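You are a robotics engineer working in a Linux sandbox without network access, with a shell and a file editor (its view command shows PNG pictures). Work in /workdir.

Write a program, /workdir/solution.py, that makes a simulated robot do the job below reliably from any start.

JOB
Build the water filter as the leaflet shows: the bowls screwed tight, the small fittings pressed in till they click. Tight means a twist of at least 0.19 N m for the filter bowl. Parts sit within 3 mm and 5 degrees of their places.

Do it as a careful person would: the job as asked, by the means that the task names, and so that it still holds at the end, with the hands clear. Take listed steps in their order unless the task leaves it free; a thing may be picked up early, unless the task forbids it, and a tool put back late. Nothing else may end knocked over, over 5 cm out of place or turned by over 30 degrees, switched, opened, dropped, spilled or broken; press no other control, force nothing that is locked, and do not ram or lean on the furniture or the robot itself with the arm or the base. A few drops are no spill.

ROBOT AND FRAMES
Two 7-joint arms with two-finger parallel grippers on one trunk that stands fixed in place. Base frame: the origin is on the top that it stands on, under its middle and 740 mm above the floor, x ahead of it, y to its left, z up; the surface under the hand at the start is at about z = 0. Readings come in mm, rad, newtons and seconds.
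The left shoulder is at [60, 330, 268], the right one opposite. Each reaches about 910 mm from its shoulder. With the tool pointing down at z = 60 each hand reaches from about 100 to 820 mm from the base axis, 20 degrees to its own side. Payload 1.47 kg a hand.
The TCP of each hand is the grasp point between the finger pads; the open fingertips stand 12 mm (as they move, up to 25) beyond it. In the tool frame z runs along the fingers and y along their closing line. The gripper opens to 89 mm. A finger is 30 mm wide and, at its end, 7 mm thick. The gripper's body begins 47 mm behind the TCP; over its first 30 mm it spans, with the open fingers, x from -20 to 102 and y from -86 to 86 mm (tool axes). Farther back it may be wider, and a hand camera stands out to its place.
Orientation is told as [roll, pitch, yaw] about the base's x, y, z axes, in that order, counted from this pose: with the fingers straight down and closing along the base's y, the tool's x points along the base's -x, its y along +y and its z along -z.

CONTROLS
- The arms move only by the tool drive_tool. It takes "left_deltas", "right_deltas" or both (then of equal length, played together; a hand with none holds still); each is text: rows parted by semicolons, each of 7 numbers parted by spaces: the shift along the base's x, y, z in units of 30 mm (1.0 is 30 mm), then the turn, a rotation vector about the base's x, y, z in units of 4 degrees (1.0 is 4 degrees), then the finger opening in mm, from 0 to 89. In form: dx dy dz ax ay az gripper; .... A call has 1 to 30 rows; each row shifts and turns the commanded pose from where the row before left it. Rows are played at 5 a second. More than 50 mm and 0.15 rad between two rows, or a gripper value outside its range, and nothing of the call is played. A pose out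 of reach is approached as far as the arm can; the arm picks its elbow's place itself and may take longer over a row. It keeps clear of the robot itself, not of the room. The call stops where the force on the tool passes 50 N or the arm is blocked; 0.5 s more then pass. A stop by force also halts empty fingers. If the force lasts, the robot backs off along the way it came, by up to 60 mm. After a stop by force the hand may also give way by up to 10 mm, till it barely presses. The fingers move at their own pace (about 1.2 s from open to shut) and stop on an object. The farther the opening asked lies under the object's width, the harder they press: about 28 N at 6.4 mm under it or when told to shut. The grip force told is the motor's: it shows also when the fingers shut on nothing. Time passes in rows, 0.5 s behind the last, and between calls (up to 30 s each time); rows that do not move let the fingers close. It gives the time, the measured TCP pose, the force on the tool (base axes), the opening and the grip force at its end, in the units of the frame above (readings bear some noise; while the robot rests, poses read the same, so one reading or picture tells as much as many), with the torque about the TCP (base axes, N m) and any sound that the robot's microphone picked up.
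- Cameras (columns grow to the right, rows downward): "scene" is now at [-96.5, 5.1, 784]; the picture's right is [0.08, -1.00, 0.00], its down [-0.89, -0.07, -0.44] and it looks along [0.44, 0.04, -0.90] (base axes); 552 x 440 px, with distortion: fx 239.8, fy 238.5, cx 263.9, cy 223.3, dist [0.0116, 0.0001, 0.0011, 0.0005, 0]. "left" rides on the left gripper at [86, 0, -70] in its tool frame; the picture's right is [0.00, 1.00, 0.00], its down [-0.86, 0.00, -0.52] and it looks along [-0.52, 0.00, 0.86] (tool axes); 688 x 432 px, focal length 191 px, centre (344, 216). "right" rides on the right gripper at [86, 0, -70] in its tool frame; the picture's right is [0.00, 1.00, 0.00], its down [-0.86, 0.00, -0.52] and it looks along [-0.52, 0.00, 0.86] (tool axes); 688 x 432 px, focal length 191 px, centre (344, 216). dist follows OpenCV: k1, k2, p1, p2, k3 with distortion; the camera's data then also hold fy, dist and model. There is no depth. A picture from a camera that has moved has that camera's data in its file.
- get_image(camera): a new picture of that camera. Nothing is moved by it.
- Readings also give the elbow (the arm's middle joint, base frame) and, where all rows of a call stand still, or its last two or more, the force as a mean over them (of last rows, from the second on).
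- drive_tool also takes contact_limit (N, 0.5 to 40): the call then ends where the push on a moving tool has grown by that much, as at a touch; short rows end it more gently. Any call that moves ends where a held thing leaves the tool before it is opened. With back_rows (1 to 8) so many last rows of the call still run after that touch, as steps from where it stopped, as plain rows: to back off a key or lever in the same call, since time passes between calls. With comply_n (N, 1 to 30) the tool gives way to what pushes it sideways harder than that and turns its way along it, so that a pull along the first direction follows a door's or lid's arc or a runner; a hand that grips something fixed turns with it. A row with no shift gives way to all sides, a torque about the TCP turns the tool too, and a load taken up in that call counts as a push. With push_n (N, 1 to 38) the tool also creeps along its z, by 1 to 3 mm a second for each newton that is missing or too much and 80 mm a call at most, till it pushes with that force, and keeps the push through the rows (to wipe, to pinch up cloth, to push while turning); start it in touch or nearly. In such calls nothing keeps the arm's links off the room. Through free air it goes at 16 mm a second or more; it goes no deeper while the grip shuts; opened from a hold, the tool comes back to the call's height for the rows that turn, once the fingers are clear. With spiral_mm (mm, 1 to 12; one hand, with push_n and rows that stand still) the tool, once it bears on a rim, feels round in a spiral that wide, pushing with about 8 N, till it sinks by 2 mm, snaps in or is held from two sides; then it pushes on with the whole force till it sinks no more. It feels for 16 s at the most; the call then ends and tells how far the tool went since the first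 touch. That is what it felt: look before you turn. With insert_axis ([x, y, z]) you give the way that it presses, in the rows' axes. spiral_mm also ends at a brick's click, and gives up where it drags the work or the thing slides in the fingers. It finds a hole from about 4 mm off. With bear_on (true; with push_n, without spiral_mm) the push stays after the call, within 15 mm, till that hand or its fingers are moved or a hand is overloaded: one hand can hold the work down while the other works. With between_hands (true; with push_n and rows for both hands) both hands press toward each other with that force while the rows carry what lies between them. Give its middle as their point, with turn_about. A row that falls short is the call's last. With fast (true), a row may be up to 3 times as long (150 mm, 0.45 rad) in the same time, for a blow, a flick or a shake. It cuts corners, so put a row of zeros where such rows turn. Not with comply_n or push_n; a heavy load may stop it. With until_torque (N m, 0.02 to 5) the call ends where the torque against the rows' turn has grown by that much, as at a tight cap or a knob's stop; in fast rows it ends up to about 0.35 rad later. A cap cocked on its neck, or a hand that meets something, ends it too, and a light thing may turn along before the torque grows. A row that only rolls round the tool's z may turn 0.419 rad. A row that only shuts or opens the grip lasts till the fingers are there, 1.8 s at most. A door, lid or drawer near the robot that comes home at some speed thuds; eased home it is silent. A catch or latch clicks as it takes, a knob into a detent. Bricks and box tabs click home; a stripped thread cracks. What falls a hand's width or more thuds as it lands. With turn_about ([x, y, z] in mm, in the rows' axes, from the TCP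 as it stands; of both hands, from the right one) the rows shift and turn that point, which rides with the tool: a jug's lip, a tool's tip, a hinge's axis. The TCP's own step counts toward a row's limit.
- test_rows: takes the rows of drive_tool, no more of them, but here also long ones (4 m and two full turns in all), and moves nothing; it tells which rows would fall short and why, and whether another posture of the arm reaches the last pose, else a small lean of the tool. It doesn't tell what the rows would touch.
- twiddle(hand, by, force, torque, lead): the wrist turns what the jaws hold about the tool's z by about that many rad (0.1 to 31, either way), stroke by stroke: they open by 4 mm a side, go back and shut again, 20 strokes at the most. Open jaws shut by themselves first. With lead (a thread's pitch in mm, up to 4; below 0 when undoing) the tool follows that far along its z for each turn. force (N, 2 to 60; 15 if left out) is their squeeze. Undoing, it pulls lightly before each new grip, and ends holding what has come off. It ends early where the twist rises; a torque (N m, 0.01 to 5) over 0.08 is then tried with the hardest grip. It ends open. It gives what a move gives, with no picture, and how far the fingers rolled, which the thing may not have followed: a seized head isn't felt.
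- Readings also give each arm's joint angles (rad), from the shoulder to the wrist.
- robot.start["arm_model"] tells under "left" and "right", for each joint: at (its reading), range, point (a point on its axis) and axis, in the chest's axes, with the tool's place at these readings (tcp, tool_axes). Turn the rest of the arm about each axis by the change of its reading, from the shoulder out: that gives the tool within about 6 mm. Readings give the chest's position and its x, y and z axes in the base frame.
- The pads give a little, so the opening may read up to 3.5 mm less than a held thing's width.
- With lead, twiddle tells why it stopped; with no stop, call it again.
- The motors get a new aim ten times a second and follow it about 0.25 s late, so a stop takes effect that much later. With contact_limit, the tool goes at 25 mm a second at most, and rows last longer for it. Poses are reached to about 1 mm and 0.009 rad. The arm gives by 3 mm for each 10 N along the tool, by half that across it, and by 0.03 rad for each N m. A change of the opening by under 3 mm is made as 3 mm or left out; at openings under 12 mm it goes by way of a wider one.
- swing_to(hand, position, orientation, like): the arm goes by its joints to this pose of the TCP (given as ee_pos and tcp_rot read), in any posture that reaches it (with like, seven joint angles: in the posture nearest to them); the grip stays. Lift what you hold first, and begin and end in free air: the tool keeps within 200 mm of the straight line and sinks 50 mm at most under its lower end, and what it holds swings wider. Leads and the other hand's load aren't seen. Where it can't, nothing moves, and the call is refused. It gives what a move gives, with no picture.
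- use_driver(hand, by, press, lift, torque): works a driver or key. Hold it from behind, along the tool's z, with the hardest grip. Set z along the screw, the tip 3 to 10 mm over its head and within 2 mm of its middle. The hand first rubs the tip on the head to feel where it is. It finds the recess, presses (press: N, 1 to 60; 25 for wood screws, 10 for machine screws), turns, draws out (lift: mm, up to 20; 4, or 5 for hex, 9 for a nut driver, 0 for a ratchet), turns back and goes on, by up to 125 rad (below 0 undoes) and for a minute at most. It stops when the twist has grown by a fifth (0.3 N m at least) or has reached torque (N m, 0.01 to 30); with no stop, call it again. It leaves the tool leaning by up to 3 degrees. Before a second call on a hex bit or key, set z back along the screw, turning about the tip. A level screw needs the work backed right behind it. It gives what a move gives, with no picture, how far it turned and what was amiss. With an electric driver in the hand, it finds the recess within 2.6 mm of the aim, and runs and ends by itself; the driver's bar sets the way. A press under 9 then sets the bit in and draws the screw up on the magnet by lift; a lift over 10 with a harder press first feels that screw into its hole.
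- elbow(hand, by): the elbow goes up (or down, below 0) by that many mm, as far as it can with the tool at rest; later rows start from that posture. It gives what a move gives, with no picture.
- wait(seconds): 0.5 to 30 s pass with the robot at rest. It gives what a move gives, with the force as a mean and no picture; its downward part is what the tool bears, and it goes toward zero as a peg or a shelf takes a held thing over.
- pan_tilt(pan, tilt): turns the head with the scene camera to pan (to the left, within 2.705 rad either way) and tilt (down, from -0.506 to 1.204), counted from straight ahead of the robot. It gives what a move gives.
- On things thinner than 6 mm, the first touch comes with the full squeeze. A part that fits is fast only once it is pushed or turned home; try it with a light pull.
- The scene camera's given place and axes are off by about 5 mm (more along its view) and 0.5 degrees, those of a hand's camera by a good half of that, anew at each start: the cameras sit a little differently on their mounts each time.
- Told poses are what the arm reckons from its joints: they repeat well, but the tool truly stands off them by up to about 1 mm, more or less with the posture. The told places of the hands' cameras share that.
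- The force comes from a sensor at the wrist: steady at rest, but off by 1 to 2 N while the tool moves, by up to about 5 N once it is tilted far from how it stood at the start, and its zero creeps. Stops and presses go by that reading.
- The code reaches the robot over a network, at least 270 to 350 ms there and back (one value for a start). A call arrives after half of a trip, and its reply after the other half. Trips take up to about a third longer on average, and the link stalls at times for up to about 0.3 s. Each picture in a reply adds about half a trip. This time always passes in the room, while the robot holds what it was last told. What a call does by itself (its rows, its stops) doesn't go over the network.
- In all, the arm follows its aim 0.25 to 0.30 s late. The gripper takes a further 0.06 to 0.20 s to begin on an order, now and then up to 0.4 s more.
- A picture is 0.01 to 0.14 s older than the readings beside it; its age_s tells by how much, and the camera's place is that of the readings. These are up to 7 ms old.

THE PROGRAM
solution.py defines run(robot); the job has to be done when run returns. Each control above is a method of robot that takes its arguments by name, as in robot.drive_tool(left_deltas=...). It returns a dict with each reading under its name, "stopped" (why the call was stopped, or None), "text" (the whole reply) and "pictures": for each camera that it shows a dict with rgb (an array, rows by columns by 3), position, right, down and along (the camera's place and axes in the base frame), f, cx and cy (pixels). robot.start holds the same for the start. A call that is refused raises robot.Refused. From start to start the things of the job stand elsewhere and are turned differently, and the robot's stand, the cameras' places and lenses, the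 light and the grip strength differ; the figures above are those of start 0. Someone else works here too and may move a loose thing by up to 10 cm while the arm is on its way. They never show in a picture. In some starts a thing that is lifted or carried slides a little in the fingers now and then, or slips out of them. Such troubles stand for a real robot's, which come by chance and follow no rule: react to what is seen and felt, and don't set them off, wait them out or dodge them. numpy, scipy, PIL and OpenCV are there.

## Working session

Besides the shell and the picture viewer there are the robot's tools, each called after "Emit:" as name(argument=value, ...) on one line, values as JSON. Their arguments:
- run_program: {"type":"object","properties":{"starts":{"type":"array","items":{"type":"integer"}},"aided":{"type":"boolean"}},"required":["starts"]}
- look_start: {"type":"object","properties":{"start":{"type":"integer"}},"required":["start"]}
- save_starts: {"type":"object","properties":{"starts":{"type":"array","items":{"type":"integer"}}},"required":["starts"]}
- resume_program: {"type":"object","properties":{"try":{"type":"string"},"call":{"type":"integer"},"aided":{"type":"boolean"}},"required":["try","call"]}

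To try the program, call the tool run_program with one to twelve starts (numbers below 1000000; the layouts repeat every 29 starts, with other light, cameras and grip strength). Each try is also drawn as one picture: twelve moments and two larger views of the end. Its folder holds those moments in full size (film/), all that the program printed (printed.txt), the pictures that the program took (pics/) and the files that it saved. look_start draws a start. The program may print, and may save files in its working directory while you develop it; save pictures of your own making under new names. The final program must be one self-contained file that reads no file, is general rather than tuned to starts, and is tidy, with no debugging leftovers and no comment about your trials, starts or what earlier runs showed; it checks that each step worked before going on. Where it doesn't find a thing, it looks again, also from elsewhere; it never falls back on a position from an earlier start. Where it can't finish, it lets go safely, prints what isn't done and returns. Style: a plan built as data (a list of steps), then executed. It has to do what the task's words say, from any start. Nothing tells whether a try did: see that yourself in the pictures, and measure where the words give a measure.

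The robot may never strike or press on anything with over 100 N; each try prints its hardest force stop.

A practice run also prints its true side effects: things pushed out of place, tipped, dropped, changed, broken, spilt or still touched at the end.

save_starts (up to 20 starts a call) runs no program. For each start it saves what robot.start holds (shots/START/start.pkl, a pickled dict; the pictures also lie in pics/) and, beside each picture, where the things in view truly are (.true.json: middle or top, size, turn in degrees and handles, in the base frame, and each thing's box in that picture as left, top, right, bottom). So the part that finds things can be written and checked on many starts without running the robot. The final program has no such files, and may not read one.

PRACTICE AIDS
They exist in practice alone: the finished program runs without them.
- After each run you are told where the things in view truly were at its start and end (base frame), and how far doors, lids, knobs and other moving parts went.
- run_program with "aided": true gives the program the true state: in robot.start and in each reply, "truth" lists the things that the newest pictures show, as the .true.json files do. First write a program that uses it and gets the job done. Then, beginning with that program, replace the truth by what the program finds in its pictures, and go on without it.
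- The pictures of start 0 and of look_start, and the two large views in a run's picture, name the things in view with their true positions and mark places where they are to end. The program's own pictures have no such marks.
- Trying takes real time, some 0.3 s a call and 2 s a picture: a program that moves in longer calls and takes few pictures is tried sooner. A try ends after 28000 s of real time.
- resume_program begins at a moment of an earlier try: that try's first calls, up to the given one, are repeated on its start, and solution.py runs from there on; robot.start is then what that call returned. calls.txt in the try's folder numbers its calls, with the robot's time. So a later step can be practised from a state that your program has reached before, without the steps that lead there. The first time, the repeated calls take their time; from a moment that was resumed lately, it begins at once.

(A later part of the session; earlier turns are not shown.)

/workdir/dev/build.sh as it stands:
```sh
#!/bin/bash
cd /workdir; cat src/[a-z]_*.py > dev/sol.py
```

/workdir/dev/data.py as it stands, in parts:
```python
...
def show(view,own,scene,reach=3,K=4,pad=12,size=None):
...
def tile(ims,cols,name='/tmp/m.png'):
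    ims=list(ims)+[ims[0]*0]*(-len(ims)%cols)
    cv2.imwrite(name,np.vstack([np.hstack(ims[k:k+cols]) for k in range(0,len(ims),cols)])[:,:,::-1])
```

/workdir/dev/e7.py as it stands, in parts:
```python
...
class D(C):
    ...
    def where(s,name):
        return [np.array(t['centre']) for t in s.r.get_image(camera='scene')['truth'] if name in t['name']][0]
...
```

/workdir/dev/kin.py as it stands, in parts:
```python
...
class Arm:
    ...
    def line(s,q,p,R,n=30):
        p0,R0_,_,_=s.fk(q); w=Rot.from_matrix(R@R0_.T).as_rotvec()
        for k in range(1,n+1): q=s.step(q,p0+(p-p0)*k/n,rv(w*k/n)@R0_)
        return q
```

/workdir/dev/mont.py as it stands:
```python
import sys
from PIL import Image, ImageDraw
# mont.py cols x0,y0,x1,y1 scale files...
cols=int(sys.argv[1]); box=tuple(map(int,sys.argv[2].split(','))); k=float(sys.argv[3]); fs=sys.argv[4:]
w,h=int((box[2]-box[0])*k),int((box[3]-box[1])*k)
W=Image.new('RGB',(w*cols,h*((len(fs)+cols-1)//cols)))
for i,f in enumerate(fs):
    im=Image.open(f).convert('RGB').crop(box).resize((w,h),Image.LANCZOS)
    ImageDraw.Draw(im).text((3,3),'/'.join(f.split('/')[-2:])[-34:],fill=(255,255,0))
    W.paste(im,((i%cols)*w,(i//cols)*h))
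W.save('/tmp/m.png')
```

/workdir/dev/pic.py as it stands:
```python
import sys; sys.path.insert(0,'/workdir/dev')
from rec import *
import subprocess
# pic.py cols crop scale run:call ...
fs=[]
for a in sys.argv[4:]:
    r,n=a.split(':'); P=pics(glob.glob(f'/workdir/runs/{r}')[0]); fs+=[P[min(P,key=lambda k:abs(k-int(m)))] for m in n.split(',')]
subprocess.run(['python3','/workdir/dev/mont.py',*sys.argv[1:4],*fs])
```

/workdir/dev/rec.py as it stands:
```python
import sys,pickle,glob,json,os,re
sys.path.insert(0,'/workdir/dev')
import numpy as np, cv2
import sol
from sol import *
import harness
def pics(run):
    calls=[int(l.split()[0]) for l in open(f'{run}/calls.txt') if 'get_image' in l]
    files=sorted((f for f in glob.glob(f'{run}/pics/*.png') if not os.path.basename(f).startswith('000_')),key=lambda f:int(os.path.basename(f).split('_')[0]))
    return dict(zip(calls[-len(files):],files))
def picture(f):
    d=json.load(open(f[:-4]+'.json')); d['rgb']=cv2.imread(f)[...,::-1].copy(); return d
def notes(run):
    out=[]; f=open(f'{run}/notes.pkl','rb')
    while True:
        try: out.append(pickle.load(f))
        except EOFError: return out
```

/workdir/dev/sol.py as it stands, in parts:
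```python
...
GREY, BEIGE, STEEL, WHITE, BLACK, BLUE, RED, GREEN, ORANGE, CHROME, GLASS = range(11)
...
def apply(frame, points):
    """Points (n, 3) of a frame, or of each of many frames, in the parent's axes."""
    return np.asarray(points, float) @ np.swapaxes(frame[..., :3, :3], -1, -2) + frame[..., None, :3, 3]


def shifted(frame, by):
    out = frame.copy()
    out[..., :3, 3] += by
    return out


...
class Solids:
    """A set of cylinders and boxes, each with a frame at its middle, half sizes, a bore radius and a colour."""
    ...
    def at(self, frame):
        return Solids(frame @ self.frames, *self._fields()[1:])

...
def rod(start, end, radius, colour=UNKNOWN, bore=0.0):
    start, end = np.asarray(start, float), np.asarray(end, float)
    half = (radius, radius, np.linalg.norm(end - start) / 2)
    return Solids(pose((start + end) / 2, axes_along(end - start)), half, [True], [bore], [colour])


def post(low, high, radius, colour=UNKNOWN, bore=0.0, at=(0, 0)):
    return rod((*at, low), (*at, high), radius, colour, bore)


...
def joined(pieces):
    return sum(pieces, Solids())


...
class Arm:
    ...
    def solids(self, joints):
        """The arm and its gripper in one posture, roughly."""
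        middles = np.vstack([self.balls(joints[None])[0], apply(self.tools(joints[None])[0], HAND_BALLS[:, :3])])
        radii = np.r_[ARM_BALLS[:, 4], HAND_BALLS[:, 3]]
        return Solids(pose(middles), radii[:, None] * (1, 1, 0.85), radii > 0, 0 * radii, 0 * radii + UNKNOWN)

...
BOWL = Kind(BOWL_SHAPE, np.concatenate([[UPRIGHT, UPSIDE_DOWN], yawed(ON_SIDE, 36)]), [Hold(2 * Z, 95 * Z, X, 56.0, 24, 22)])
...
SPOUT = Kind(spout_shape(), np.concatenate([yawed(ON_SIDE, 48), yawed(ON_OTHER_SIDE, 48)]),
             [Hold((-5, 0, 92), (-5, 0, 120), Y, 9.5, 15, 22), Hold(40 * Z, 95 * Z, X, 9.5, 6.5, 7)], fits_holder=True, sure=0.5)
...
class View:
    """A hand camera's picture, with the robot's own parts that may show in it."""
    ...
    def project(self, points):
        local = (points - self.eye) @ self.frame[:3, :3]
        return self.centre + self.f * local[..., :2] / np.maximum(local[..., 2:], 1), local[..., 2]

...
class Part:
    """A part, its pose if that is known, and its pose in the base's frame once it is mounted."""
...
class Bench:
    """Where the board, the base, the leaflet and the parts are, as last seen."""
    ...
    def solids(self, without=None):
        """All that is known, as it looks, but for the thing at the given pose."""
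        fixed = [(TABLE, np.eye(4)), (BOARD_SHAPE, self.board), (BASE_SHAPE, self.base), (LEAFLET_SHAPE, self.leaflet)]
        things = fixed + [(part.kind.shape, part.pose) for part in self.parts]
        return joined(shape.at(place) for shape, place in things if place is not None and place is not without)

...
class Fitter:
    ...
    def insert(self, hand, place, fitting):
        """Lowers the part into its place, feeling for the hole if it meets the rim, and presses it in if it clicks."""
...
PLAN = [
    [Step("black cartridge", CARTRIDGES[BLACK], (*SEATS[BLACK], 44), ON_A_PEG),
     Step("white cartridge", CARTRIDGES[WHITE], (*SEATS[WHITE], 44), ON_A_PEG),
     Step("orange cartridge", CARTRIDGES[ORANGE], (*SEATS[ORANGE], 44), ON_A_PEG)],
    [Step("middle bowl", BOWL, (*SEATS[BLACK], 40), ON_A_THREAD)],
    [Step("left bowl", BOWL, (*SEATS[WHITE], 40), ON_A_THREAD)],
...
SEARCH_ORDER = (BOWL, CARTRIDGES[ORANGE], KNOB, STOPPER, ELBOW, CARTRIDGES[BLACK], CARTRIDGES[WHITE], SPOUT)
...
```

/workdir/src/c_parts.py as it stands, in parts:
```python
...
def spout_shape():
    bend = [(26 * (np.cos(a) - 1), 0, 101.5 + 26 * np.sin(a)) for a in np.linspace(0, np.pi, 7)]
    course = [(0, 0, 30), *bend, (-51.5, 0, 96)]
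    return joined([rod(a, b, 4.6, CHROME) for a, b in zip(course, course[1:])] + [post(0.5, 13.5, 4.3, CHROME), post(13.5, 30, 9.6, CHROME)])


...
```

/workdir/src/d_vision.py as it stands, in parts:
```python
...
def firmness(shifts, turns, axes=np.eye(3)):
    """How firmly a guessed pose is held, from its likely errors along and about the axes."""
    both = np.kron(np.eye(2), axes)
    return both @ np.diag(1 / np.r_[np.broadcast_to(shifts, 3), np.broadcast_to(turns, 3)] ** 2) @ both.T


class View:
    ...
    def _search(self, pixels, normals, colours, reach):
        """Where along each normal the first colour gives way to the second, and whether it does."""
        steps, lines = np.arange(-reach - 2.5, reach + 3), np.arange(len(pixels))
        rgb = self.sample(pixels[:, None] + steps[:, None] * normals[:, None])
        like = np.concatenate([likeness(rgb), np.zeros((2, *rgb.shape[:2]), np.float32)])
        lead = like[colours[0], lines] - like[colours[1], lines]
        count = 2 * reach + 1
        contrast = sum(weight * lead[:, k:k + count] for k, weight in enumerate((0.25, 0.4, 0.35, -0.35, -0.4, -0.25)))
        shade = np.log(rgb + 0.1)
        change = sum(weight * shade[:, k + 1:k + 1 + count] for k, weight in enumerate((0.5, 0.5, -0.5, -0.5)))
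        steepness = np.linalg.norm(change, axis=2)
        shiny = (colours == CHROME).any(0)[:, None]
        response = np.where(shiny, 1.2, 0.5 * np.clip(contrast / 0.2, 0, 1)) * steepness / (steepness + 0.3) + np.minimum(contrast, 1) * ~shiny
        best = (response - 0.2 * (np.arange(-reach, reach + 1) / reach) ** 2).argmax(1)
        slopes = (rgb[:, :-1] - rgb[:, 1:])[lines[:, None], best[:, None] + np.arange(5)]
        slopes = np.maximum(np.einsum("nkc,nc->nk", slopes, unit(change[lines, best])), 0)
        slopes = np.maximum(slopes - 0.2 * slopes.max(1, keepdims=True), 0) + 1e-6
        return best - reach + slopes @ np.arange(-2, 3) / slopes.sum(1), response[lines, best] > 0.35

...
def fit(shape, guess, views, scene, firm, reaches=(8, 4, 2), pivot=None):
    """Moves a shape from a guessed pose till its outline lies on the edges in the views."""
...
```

View /tmp/m.png

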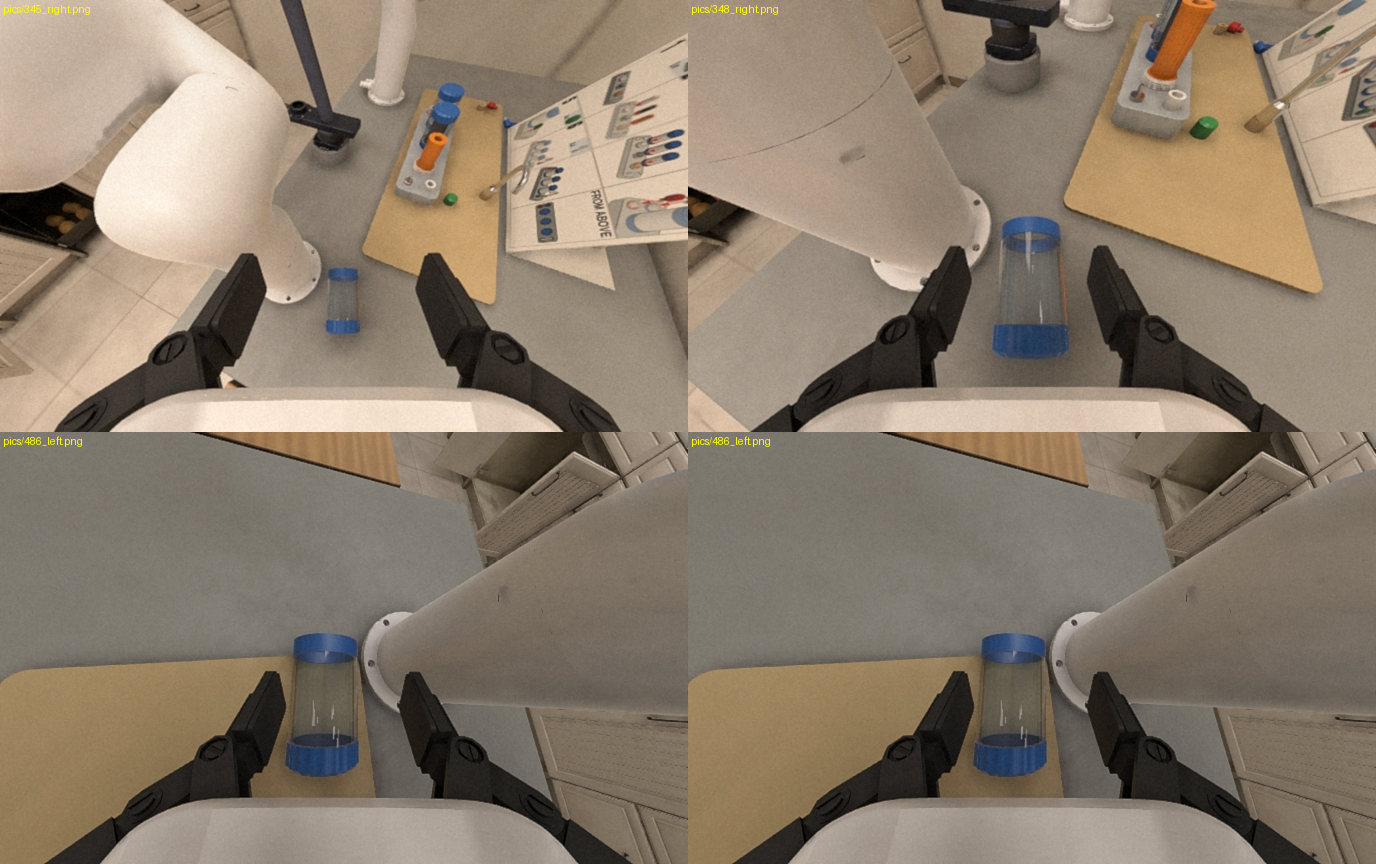

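```bash
cd /workdir && python3 - <<'E'
s=open('dev/rec.py').read()
s=s.replace("""calls=[int(l.split()[0]) for l in open(f'{run}/calls.txt') if 'get_image' in l]""","""calls=[int(l.split()[0]) for l in open(f'{run}/log.txt') if ' get_image ' in l[:24]]""")
open('dev/rec.py','w').write(s)
E
for s in 4 22; do grep -v " round " runs/014_start$s/brief.txt | sed -n '/MOVE spout/,$p' | sed 's/SURVEY.*|/SURVEY/' | cut -c1-125 | head -42; echo; done
```

```text
[534] MOVE spout left 9>0@-42 cam low w 9.5 [404. -46.  10.] -> [ 268. -106.   42.] final t1193 cpu85
[538]   recheck  0.71/170 [-0.8 -0.5  0. ][ 1.3  0.4 -1.8] err[-0.4  1.5 -3. ] tilt10/8
[541]   recheck  0.65/182 [-0.9  0.4 -0.3][0.4 0.2 1.2] err[-2.8  2.5 -4.7] tilt11/8
[544]   grip gap 9.9 off [ 1.   0.6 -0.2] F [ 1.5  0.9 -0.6]
[548]   in_hand 0.46/209 [-1.6 -0.4  1.4][ 0.  -0.9 -0. ] err[ 2.9  0.5 -7. ] tilt0/4
[548]   sight 0.68/487 [ 0.3 -0.7 -0.3][-0. -0.  0.]
[551]   in_hand 0.50/206 [-1.8 -0.1  1.4][ 0.1 -1.  -0. ] err[ 5.   0.8 -8.1] tilt1/4
[551]   sight 0.66/511 [ 0.6 -0.6 -0.4][-0.1 -0.   0. ]
[553]   down [ 0.1 -0.7  9.3] F [-1.3  0.5  0.1] gap 9.9 []
[554]   spiral [-0.8 -3.8 -4.5] F [-1.   1.7  1.3] gap 9.9 []
[555]   press [ 3.  -3.7 -5.8] F [-0.8  4.2 21.4] gap 9.9 []
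[558]   in_hand 0.45/196 [-1.9  0.2  1.3][ 0.1 -0.7 -0. ] err[  9.5  -1.8 -14.2] tilt1/12
[558]   sight 0.70/518 [ 0.5 -0.5 -0.5][-0.1 -0.   0. ]
[561]   in_hand 0.43/187 0.43/187 0.66/201 [-17.7  -0.1   2.6][-0.  -6.6  0.1] err[ 27.   -1.5 -17.4] tilt7/13
[561]   sight 0.65/531 [ 0.3 -0.6 -0.3][-0. -0.  0.]
[564]   in_hand 0.68/196 [-0.5 -0.   0.3][-0.  -0.4  0.1] err[ 25.   -2.3 -21. ] tilt0/20
[564]   sight 0.70/474 [ 0.4 -0.4 -0.3][-0. -0.  0.]
[566]   down [-0.1 -0.3 11.5] F [-1.1  0.6  0.2] gap 9.9 []
[567]   spiral [ 0.8 -6.3 -5.2] F [-1.2  1.2  0.8] gap 9.9 []
[568]   press [ 4.6 -3.8 -8.7] F [ 3.2 -1.2 14.9] gap 9.9 []
[571]   in_hand 0.64/188 [-4.2  0.6  0.5][-0.1 -0.8  0. ] err[ 33.9   1.  -32.6] tilt1/35
[571]   sight 0.68/492 [ 0.2 -0.8 -0.4][-0. -0.  0.]
[574]   in_hand 0.75/167 [-2.2  0.2  0.5][-0.1 -0.4  0. ] err[ 35.3   1.4 -34.6] tilt0/37
[574]   sight 0.67/482 [ 0.4 -0.4 -0.3][-0. -0.  0.]
[576]   down [-0.2  0.1 -9.5] F [-1.1  0.9 -0.8] gap 9.9 []
[577]   press [ -0.1  -0.4 -19.2] F [-1.2  0.6 -0.9] gap 9.9 []
[584] TROUBLE the spout does not go in
[622] SURVEY spout err[-0.2 -2.2 -1.3] tilt93/93
[622] MOVE spout left 48>45@-90 cam up w 9.5 [357. -84.  19.] -> [ 268. -106.   42.] final t1376 cpu110
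[632]   recheck  0.36/203 [ 1.3  1.5 -0.2][-0.4  0.3  1.1] err[ 1.1 -0.7 -1.5] tilt93/93
[635]   recheck  0.00/0 [0. 0. 0.][0. 0. 0.] err[ 0.8 -0.9 -1.5] tilt93/93
[635] TROUBLE the spout is not where it was
[673] SURVEY spout err[ 0.2 -1.3 -0.9] tilt93/93
[673] MOVE spout left 48>45@-90 cam up w 9.5 [358. -83.  19.] -> [ 268. -106.   42.] final t1490 cpu130
[683]   recheck  0.33/203 [ 0.5  0.7 -0.1][-0.1  0.1 -0.8] err[ 0.7 -0.6 -1. ] tilt93/93
[686]   recheck  0.00/0 [0. 0. 0.][0. 0. 0.] err[ 0.7 -0.8 -1.1] tilt93/93
[686] TROUBLE the spout is not where it was
[725] SURVEY spout err[ 0.  -1.8 -0.7] tilt93/93
[725] MOVE spout right 4>0@-60 cam low w 9.5 [358. -84.  19.] -> [ 448. -546.   10.] via t1603 cpu149
[728]   recheck  0.32/256 [ 0.4  1.  -0.2][-0.4  0.5 -0.1] err[ 0.4 -0.8 -0.9] tilt94/93
[731]   recheck  0.00/0 [0. 0. 0.][0. 0. 0.] err[ 0.3 -0.7 -1. ] tilt93/93
[731] TROUBLE the spout is not where it was

[668] MOVE spout left 7>0@-88 cam low w 9.5 [353. -98.   9.] -> [ 218. -154.   42.] final t1501 cpu165
[672]   recheck  0.93/162 [-0.7  0.1  0. ][ 1.3 -0.6 -1. ] err[-0.6  1.4 -2.8] tilt9/8
[675]   recheck  0.83/207 [ 0.1  1.4 -0.1][1.7 0.1 0.2] err[-0.5  3.5 -3.6] tilt11/8
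[678]   grip gap 10.1 off [0.5 0.3 0.2] F [ 1.4 -0.3  1. ]
[682]   in_hand 0.64/237 [-0.7 -0.3 -0.5][ 0. -0.  0.] err[ 3.3  0.  -4.1] tilt0/4
[682]   sight 0.67/483 [-1.8 -1.4 -0.2][-0.  -0.  -0.3]
[685]   in_hand 0.67/224 [-1.8 -0.2 -0.5][ 0.  -0.1  0. ] err[ 5.4 -0.  -2.9] tilt0/4
[685]   sight 0.57/520 [-1.8 -1.5 -0.2][-0.  -0.  -0.3]
[687]   down [ 0.6 -0.4 13.6] F [-0.2  0.4  1.5] gap 10.1 []
[688]   spiral [-3.9  1.4  0.4] F [-0.3  0.3  1.7] gap 10.1 []
[689]   press [ 2.9 -1.7 -2.4] F [-0.3 -0.1  0.4] gap 10.1 []
[692]   in_hand 0.49/205 [-0.9  0.4  0.9][-0.  -0.9  0. ] err[ 10.3  -1.9 -10.1] tilt1/12
[692]   sight 0.65/521 [-2.  -1.7 -0.3][-0.  -0.  -0.3]
[695]   in_hand 0.48/197 [-2.8  0.3  1.2][ 0.  -0.9  0. ] err[ 13.   -1.1 -11.7] tilt1/13
[695]   sight 0.63/520 [-2.3 -1.5 -0.1][ 0.  -0.  -0.3]
[698]   in_hand 0.54/187 [-4.4  0.2  1.1][-0.  -1.6  0.1] err[ 17.   -0.7 -12.9] tilt2/14
[698]   sight 0.63/519 [-1.6 -1.5 -0.3][-0.  -0.  -0.3]
[700]   down [ 0.2  0.4 16.8] F [-0.2  0.2  1.5] gap 10.1 []
[701]   spiral [  7.5  -0.3 -10.6] F [-0.3  0.1  1.2] gap 10.1 []
[702]   press [  6.4  -1.8 -10.7] F [ 6.   3.  14.6] gap 10.1 []
[705]   in_hand 0.79/193 [-2.9  0.8  0.8][-0.  -1.2 -0. ] err[ 18.8   1.2 -15. ] tilt1/14
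[705]   sight 0.59/522 [-2.1 -1.6 -0.2][-0.  -0.  -0.3]
[708]   in_hand 0.81/188 [-0.4 -0.1  0.3][ 0.1  0.2 -0. ] err[ 18.3   1.4 -15.3] tilt0/15
[708]   sight 0.61/513 [-2.  -1.4 -0.2][-0.  -0.  -0.3]
[710]   down [ 0.4 -0.7 15.4] F [-0.1 -0.1  1.8] gap 10.1 []
[711]   spiral [  7.1  -0.8 -12. ] F [-0.5  0.1  1.9] gap 10.1 []
[712]   press [  5.2  -1.4 -11.8] F [ 5.4  3.2 13.3] gap 10.1 []
[719] TROUBLE the spout does not go in
[759] SURVEY spout err[ 1.2  0.1 -0.2] tilt94/93
[759] MOVE spout left 34>60@90 cam low w 9.5 [ 345. -112.   19.] -> [ 353. -100.   10.] via t1706 cpu206
[769]   recheck  0.70/333 [-1.4  0.8 -0.3][ 1.6  0.8 -0.2] err[-0.2  0.9 -0.5] tilt95/93
[772]   recheck  0.80/385 [ 0.1 -0.2  0.3][ 0.  -0.3 -0.1] err[-0.1  0.4 -1.2] tilt93/93
[775]   grip gap 10.1 off [-0.5 -0.1 -0.3] F [0.7 0.  0.7]
[779]   in_hand 0.61/406 [ 0.  -0.1 -0.1][ 0.  -0.7 -0. ] err[ 0.1 -1.2 -0.2] tilt1/1
[779]   sight 0.97/103 [ 0.6 -0.3 -0.4][ 0. -0.  0.]
[782]   in_hand 0.61/406 [0.1 0.  0.1][-0. -0. -0.] err[-0.7 -1.5 -0.1] tilt0/1
[782]   sight 0.97/108 [ 0.4 -0.1 -0.5][ 0.  -0.1  0. ]
[784]   down [ 0.8 -0.1  1.4] F [-2.4  2.   0. ] gap 10.1 []
[789]   recheck  0.25/112 [-0.2 -5.8  0. ][ 0.9  0.4 -0.4] err[-15.1  73.1  59.7] tilt1/93
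[789] MOVE spout left 2>0@-94 cam up w 9.5 [ 354. -104.    9.] -> [ 213. -155.   42.] final t1786 cpu208
[790] TROUBLE no free way for the left arm
[790] TROUBLE no free way for the left arm
```

```bash
cd /workdir && python3 dev/pic.py 3 230,90,460,400 2 014_start4:541,551,574 014_start22:675,685,789
```

```text
(no output)
```

View /tmp/m.png

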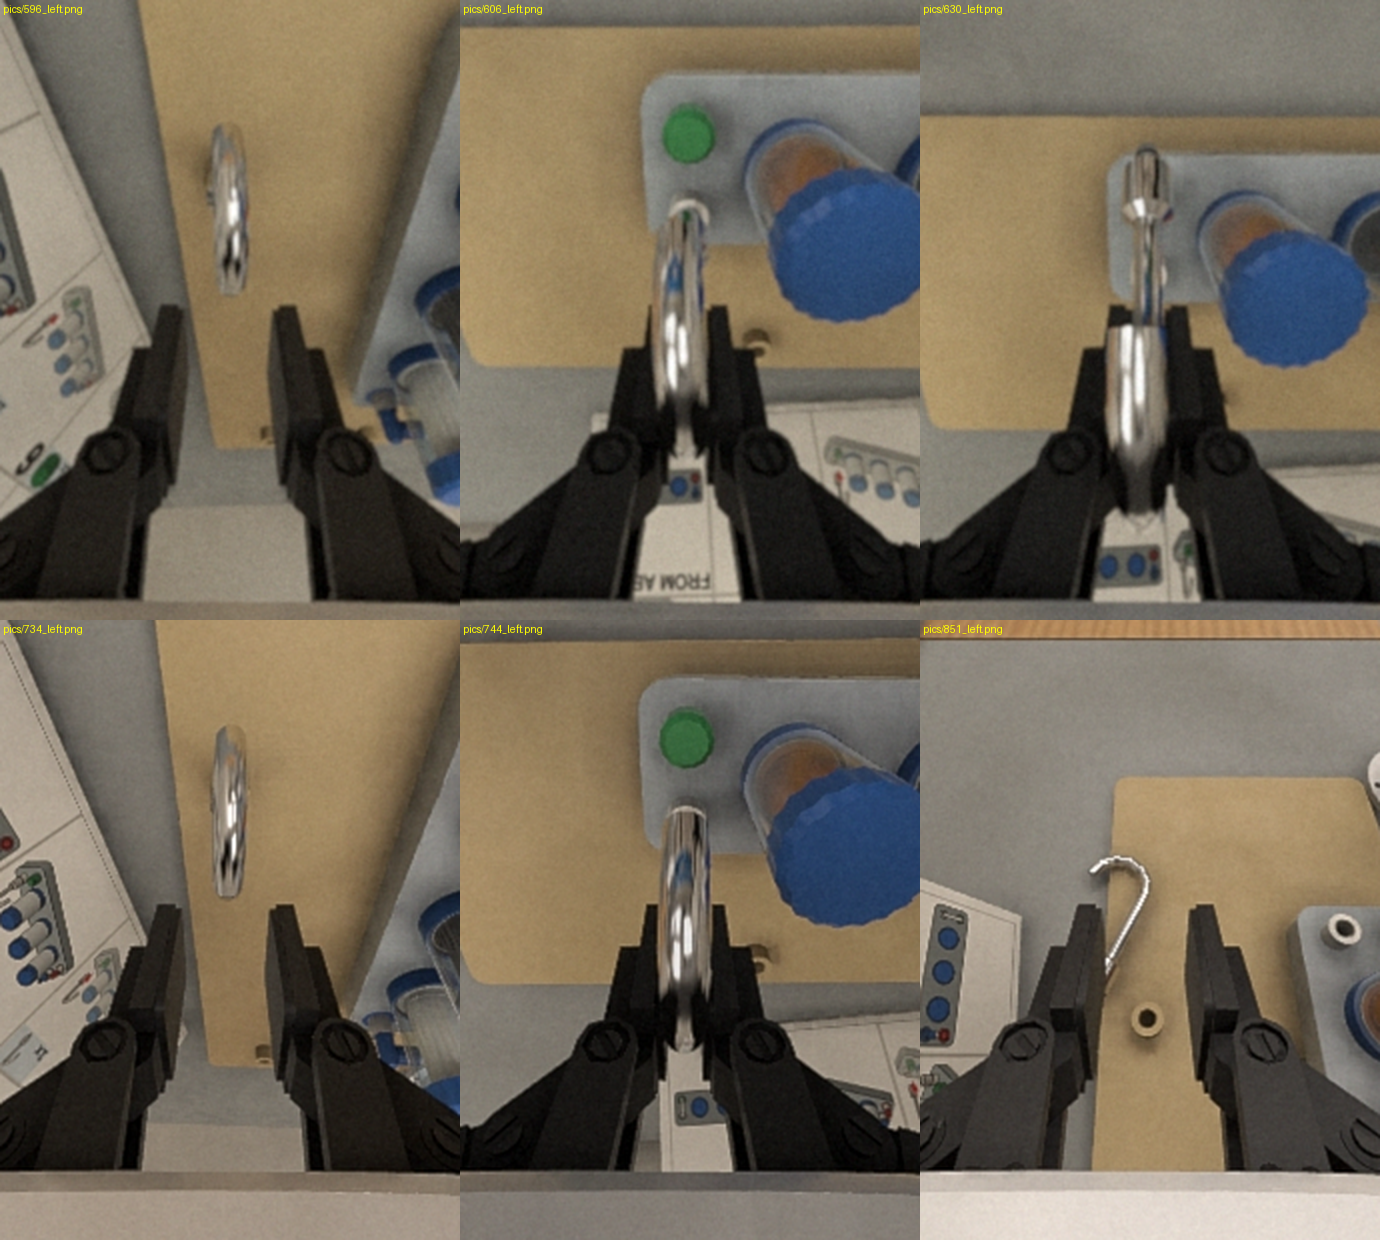

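```bash
cd /workdir && export OMP_NUM_THREADS=1 OPENBLAS_NUM_THREADS=1 && grep -v " round " runs/014_start6/brief.txt | sed -n '/MOVE spout/,$p' | sed 's/SURVEY.*|/SURVEY/' | cut -c1-125 | tail -17; cat >> dev/rec.py <<'E'
from data import show,tile
def run_dir(r): return glob.glob(f'/workdir/runs/{r}')[0]
def bench_of(st):
    steps=[s for g in PLAN for s in g]
    parts=sorted([Part("bowl" if s.kind is BOWL else s.name,s.kind) for s in steps],key=lambda p:SEARCH_ORDER.index(p.kind))
    b=Bench(parts); b.base,b.board,b.leaflet=st['base'],st['board'],st['leaflet']
    for p,d in zip(parts,st['parts']): vars(p).update(d)
    return b
def view_of(run,n,frame,robot):
    p=picture(pics(run)[n]); p['n']=n; return View(p,frame,Solids(*robot))
def cases(r,what=None,ns=None):
    run=run_dir(r)
    for k in notes(run):
        if k['what']=='survey' or (what and k['what'] not in what) or (ns and k['n'] not in ns): continue
        b=bench_of(k['state']); k['bench']=b; k['p']=None if k['part'] is None else b.parts[k['part']]; k['run']=run
        k['mk']=lambda k=k:view_of(run,k['n'],k['frame'],k['robot'])
        yield k
E
bash dev/build.sh; python3 - <<'E'
import sys; sys.path.insert(0,'/workdir/dev')
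from rec import *
ims=[]
for r,ns in(('014_start4',(632,728,538)),('014_start22',(769,772,789))):
    for k in cases(r,('recheck',),ns):
        v=k['mk'](); ims.append(show(v,SPOUT.shape.at(k['found'][0]),k['bench'].solids(k['p'].pose),3,size=450))
tile(ims,3)
E
```

```text
[1044]   grip gap 9.9 off [-0.   0.3  4. ] F [0.1 0.  0.7]
[1048]   in_hand 0.49/294 [-0.6 -0.  -0.2][ 0.  -0.2  0. ] err[-1.2  2.1 -4.5] tilt90/88
[1051]   in_hand 0.47/293 [-0.2 -0.4 -0.3][ 0.1  0.3 -0.1] err[-1.2  1.9 -4.5] tilt89/87
[1053]   down [ 0.3 -0.1 -3.2] F [-0.6  0.   0.8] gap 9.9 []
[1058]   recheck  0.38/231 [ 2.2 -1.  -0.1][-0.4  0.1  0.6] err[ 0.6  0.1 -2.8] tilt90/93
[1058] MOVE spout left 41>52@-90 cam low w 9.5 [ 511. -442.   11.] -> [265. -57.  42.] final t2388 cpu288
[1069]   recheck  0.61/334 [-1.  -0.9 -0.4][-1.1 -1.3 -0.9] err[-0.3 -1.1 -1.7] tilt94/93
[1072]   recheck  0.70/334 [ 0.8 -2.  -0.6][-2.4 -1.4  0.4] err[-0.4 -2.2 -1.7] tilt96/93
[1075]   grip gap 9.9 off [-0.6  0.9 -0.6] F [-1.8  0.1 -0.6]
[1079]   in_hand 0.68/335 [0.8 0.  0.1][-0.1 -0.7  0. ] err[-0.9 -0.  -1.6] tilt1/0
[1079]   sight 0.77/231 [-0.2  0.4 -0.2][-0.  0. -0.]
[1082]   in_hand 0.70/335 [-0.3 -0.   0.1][-0.  -0.3  0. ] err[-1.5  0.5 -2.2] tilt0/1
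[1082]   sight 0.80/178 [-0.7  0.4 -0.3][-0.   0.   0.1]
[1084]   down [0.5 0.2 0.2] F [-2.  -0.1  0.6] gap 9.9 []
[1085]   press [  0.6  -0.8 -11.6] F [-6.3  0.6 17. ] gap 9.9 ['snap']
[1090]   confirm  0.65/83 [ 0.6  0.4 -4.8][1.6 2.7 4.7] err[  4.2 -44.3  -2.6] tilt3/9
[1098] END t2469 cpu290 real3904
```

View /tmp/m.png

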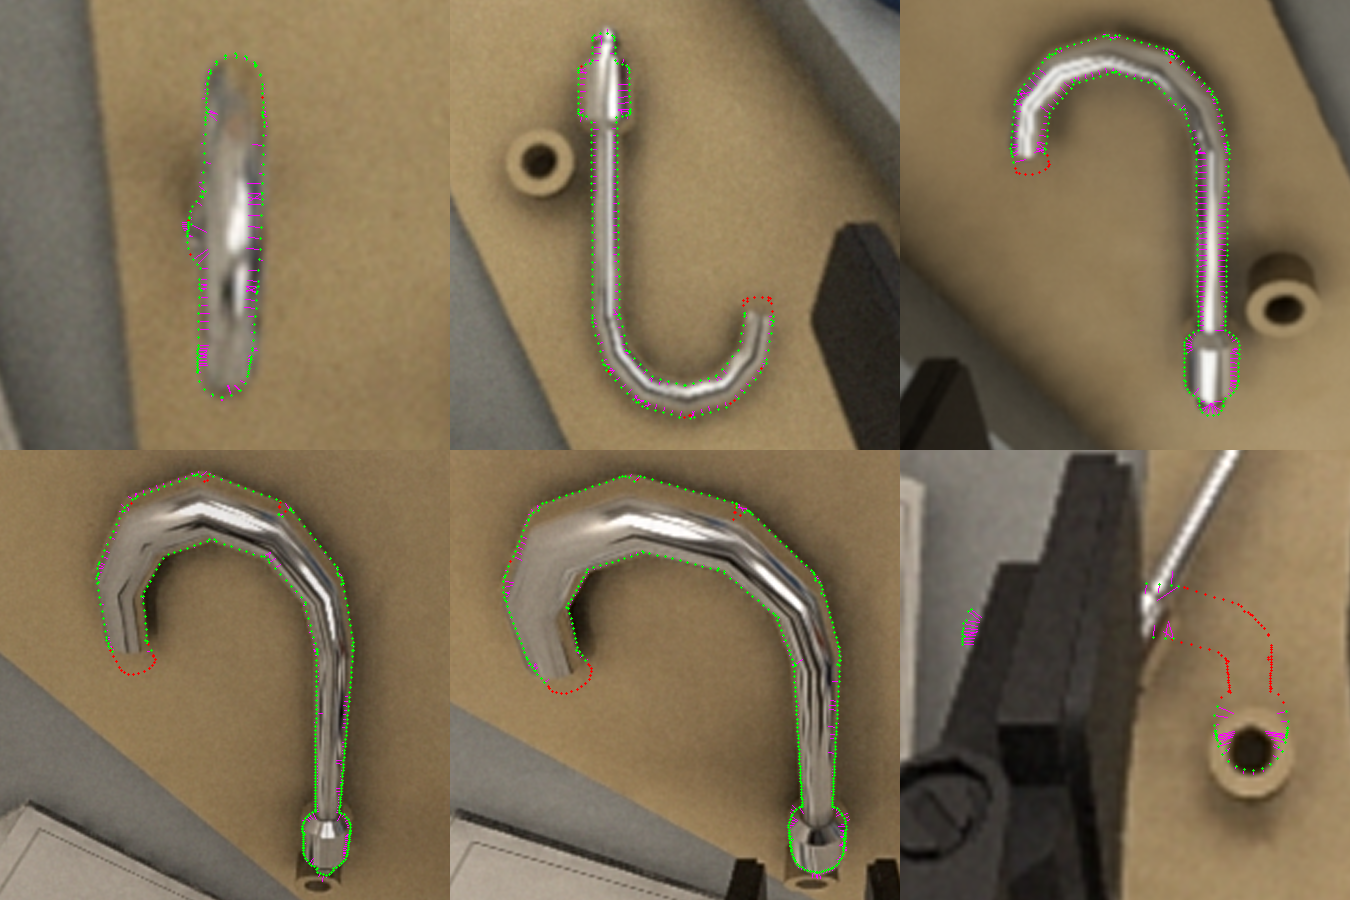

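```bash
cd /workdir && export OMP_NUM_THREADS=1 OPENBLAS_NUM_THREADS=1 && python3 - <<'E'
import sys; sys.path.insert(0,'/workdir/dev')
from rec import *
ims=[]
for r,ns in(('014_start6',(1058,1069,1072)),('014_start4',(728,)),('014_start22',(772,))):
    for k in cases(r,('recheck',),ns):
        v=k['mk'](); P=k['found'][0]; t=[t for t in k['truth'] if 'spout' in t['name']]; print(t)
        # rectified view in the part's plane
        xs,zs=np.meshgrid(np.arange(-65,20,0.2),np.arange(135,-8,-0.2)); pts=apply(P,np.stack([xs,0*xs,zs],-1).reshape(-1,3))
        uv=v.project(pts)[0].reshape(*xs.shape,2).astype(np.float32); im=cv2.remap(v.rgb,uv[...,0],uv[...,1],cv2.INTER_CUBIC)
        for z in range(0,131,10): cv2.line(im,(0,int((135-z)*5)),(425,int((135-z)*5)),(255,0,255) if z%50==0 else (0,255,255),1) if 0 else [cv2.circle(im,(int((x+65)*5),int((135-z)*5)),1,(255,0,255) if z%50==0 or x==0 else (0,255,255),-1) for x in range(-60,20,10)]
        ims.append(im)
tile([ims[0],ims[2],ims[3]],3)
E
```

```text
[{'name': 'filter spout', 'centre': [457.0, -396.0, 9.0], 'size': [20.0, 67.0, 134.0], 'yaw': 103.0, 'tilt': 93, 'foot_top_z': [-6.0, 23.0]}]
[{'name': 'filter spout', 'centre': [457.0, -396.0, 9.0], 'size': [20.0, 67.0, 134.0], 'yaw': 103.0, 'tilt': 93, 'foot_top_z': [-6.0, 23.0]}]
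[{'name': 'filter spout', 'centre': [457.0, -396.0, 9.0], 'size': [20.0, 67.0, 134.0], 'yaw': 103.0, 'tilt': 93, 'foot_top_z': [-6.0, 23.0]}]
[{'name': 'filter spout', 'centre': [370.0, -13.0, 17.0], 'size': [20.0, 67.0, 134.0], 'yaw': 45.0, 'tilt': 93, 'foot_top_z': [2.0, 31.0]}]
[{'name': 'filter spout', 'centre': [335.0, -182.0, 17.0], 'size': [20.0, 67.0, 134.0], 'yaw': -132.0, 'tilt': 93, 'foot_top_z': [2.0, 31.0]}]
```

View /tmp/m.png

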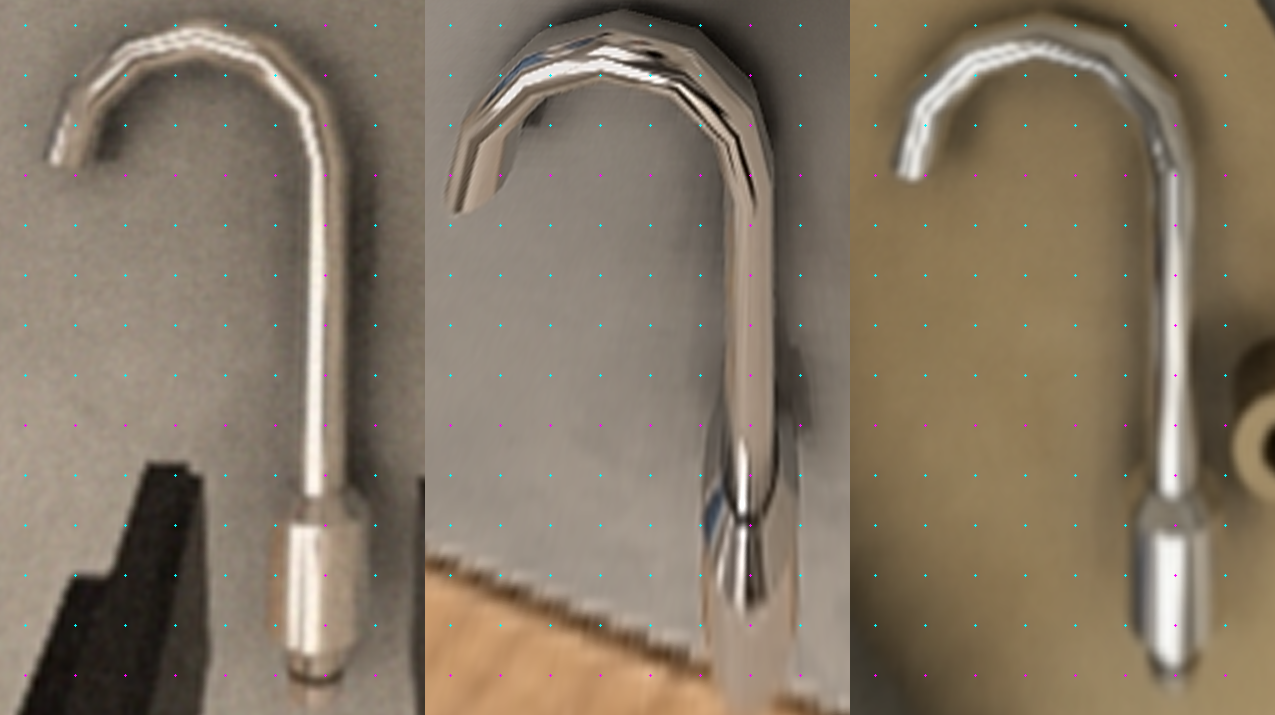

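```bash
cd /workdir && export OMP_NUM_THREADS=1 OPENBLAS_NUM_THREADS=1 && python3 - <<'E'
def sub(f,a,b,n=1):
    s=open(f).read(); assert a in s,(f,a); open(f,'w').write(s.replace(a,b,n))
sub('src/c_parts.py','''    bend = [(26 * (np.cos(a) - 1), 0, 101.5 + 26 * np.sin(a)) for a in np.linspace(0, np.pi, 7)]
    course = [(0, 0, 30), *bend, (-51.5, 0, 96)]
    return joined([rod(a, b, 4.6, CHROME) for a, b in zip(course, course[1:])] + [post(0.5, 13.5, 4.3, CHROME), post(13.5, 30, 9.6, CHROME)])''',
'''    course = [(0, 0, 38)] + [(26 * (np.cos(a) - 1), 0, 103 + 26 * np.sin(a)) for a in np.linspace(0, np.pi, 7)]
    return joined([rod(a, b, 4.7, CHROME) for a, b in zip(course, course[1:])]
                  + [post(0.5, 14, 4.3, CHROME), post(14, 35, 9.7, CHROME), post(35, 38, 7.2, CHROME)])''')
sub('src/d_vision.py','''        response = np.where(shiny, 1.2, 0.5 * np.clip(contrast / 0.2, 0, 1)) * steepness / (steepness + 0.3) + np.minimum(contrast, 1) * ~shiny
''','''        response = 0.5 * np.clip(contrast / 0.2, 0, 1) * steepness / (steepness + 0.3) + np.minimum(contrast, 1)
        response = np.where(shiny, SH(steepness, colours, rgb), response)
''')
open('src/d_vision.py','a').write('\nSH = lambda s, c, rgb: 1.2 * s / (s + 0.3)  # DEV\n')
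E
bash dev/build.sh; cat > dev/t20.py <<'E'
import sys; sys.path.insert(0,'/workdir/dev')
from rec import *
K=[]
for r in('014_start0','014_start4','014_start6','014_start22'):
    seen=set()
    for k in cases(r,('recheck','round')):
        if k['p'].kind is SPOUT:
            t=[t for t in k['truth'] if 'spout' in t['name']]
            if not t or k['found'][2]<100: continue
            key=(tuple(t[0]['centre']),tuple((k['frame'][:3,3]//20)))
            if key in seen: continue
            seen.add(key); k['t']=t[0]; k['v']=k['mk'](); K.append(k)
def outer(s,c,w,sat,gap=2):
    r=s/(s+sat); r=np.where((c[0]==CHROME)[:,None],r,r[:,::-1])
    m=np.maximum.accumulate(r[:,::-1],1)[:,::-1]; m=np.pad(m[:,gap:],((0,0),(0,gap)))
    r=1.2*r-w*m
    return np.where((c[0]==CHROME)[:,None],r,r[:,::-1])
def near(s,c,w,sat):
    r=s/(s+sat); r=np.where((c[0]==CHROME)[:,None],r,r[:,::-1]); p=np.pad(r,((0,0),(0,4)),mode='edge')
    r=1.2*r-w*np.maximum(p[:,2:-2],p[:,3:-1])
    return np.where((c[0]==CHROME)[:,None],r,r[:,::-1])
V={'cur':lambda s,c,rgb:1.2*s/(s+.3),'sat.12':lambda s,c,rgb:1.0*s/(s+.12),'out.5':lambda s,c,rgb:outer(s,c,.5,.15),'near.5':lambda s,c,rgb:near(s,c,.5,.15),'near.8':lambda s,c,rgb:near(s,c,.8,.1)}
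rng=np.random.default_rng(0)
if __name__=='__main__':
  for name,f in V.items():
    sol.SH=f; rows=[]; rng=np.random.default_rng(0)
    for k in K:
        b=k['bench']; p=k['p']; lying=k['t']['tilt']>45; G=k['before']
        off=np.linalg.norm(apply(G,[SPOUT.middle])[0]-k['t']['centre'])
        if not lying and off<20: continue
        F=fit(SPOUT.shape,shifted(G,rng.normal(size=3)*(2,2,0)),[k['v']],b.solids(p.pose),firmness((8,8,.7),(.04,.04,.2)),(12,6,3,2),SPOUT.middle)
        rows.append((off>20,F.match,*(apply(F.pose,[SPOUT.middle])[0]-k['t']['centre'])))
    R=np.array(rows); g=R[R[:,0]==0]; print(name,len(g),'match',np.quantile(g[:,1],[0,.2,.5,1]).round(2),'xy err',np.quantile(np.hypot(g[:,2],g[:,3]),[.5,.8,1]),'z',g[:,4].mean().round(1),'false',R[R[:,0]==1,1].round(2))
E
python3 dev/t20.py
```

```text
cur 21 match [0.33 0.41 0.52 0.85] xy err [1.73 2.39 2.92] z -1.8 false [0.26]
sat.12 21 match [0.37 0.46 0.57 0.89] xy err [1.85 2.48 4.01] z -1.8 false [0.39]
out.5 21 match [0.48 0.52 0.61 0.89] xy err [1.75 2.61 3.78] z -1.6 false [0.54]
near.5 21 match [0.3  0.49 0.61 0.87] xy err [1.47 1.95 4.74] z -1.8 false [0.26]
near.8 21 match [0.28 0.47 0.58 0.86] xy err [1.63 2.05 5.53] z -1.8 false [0.42]
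```

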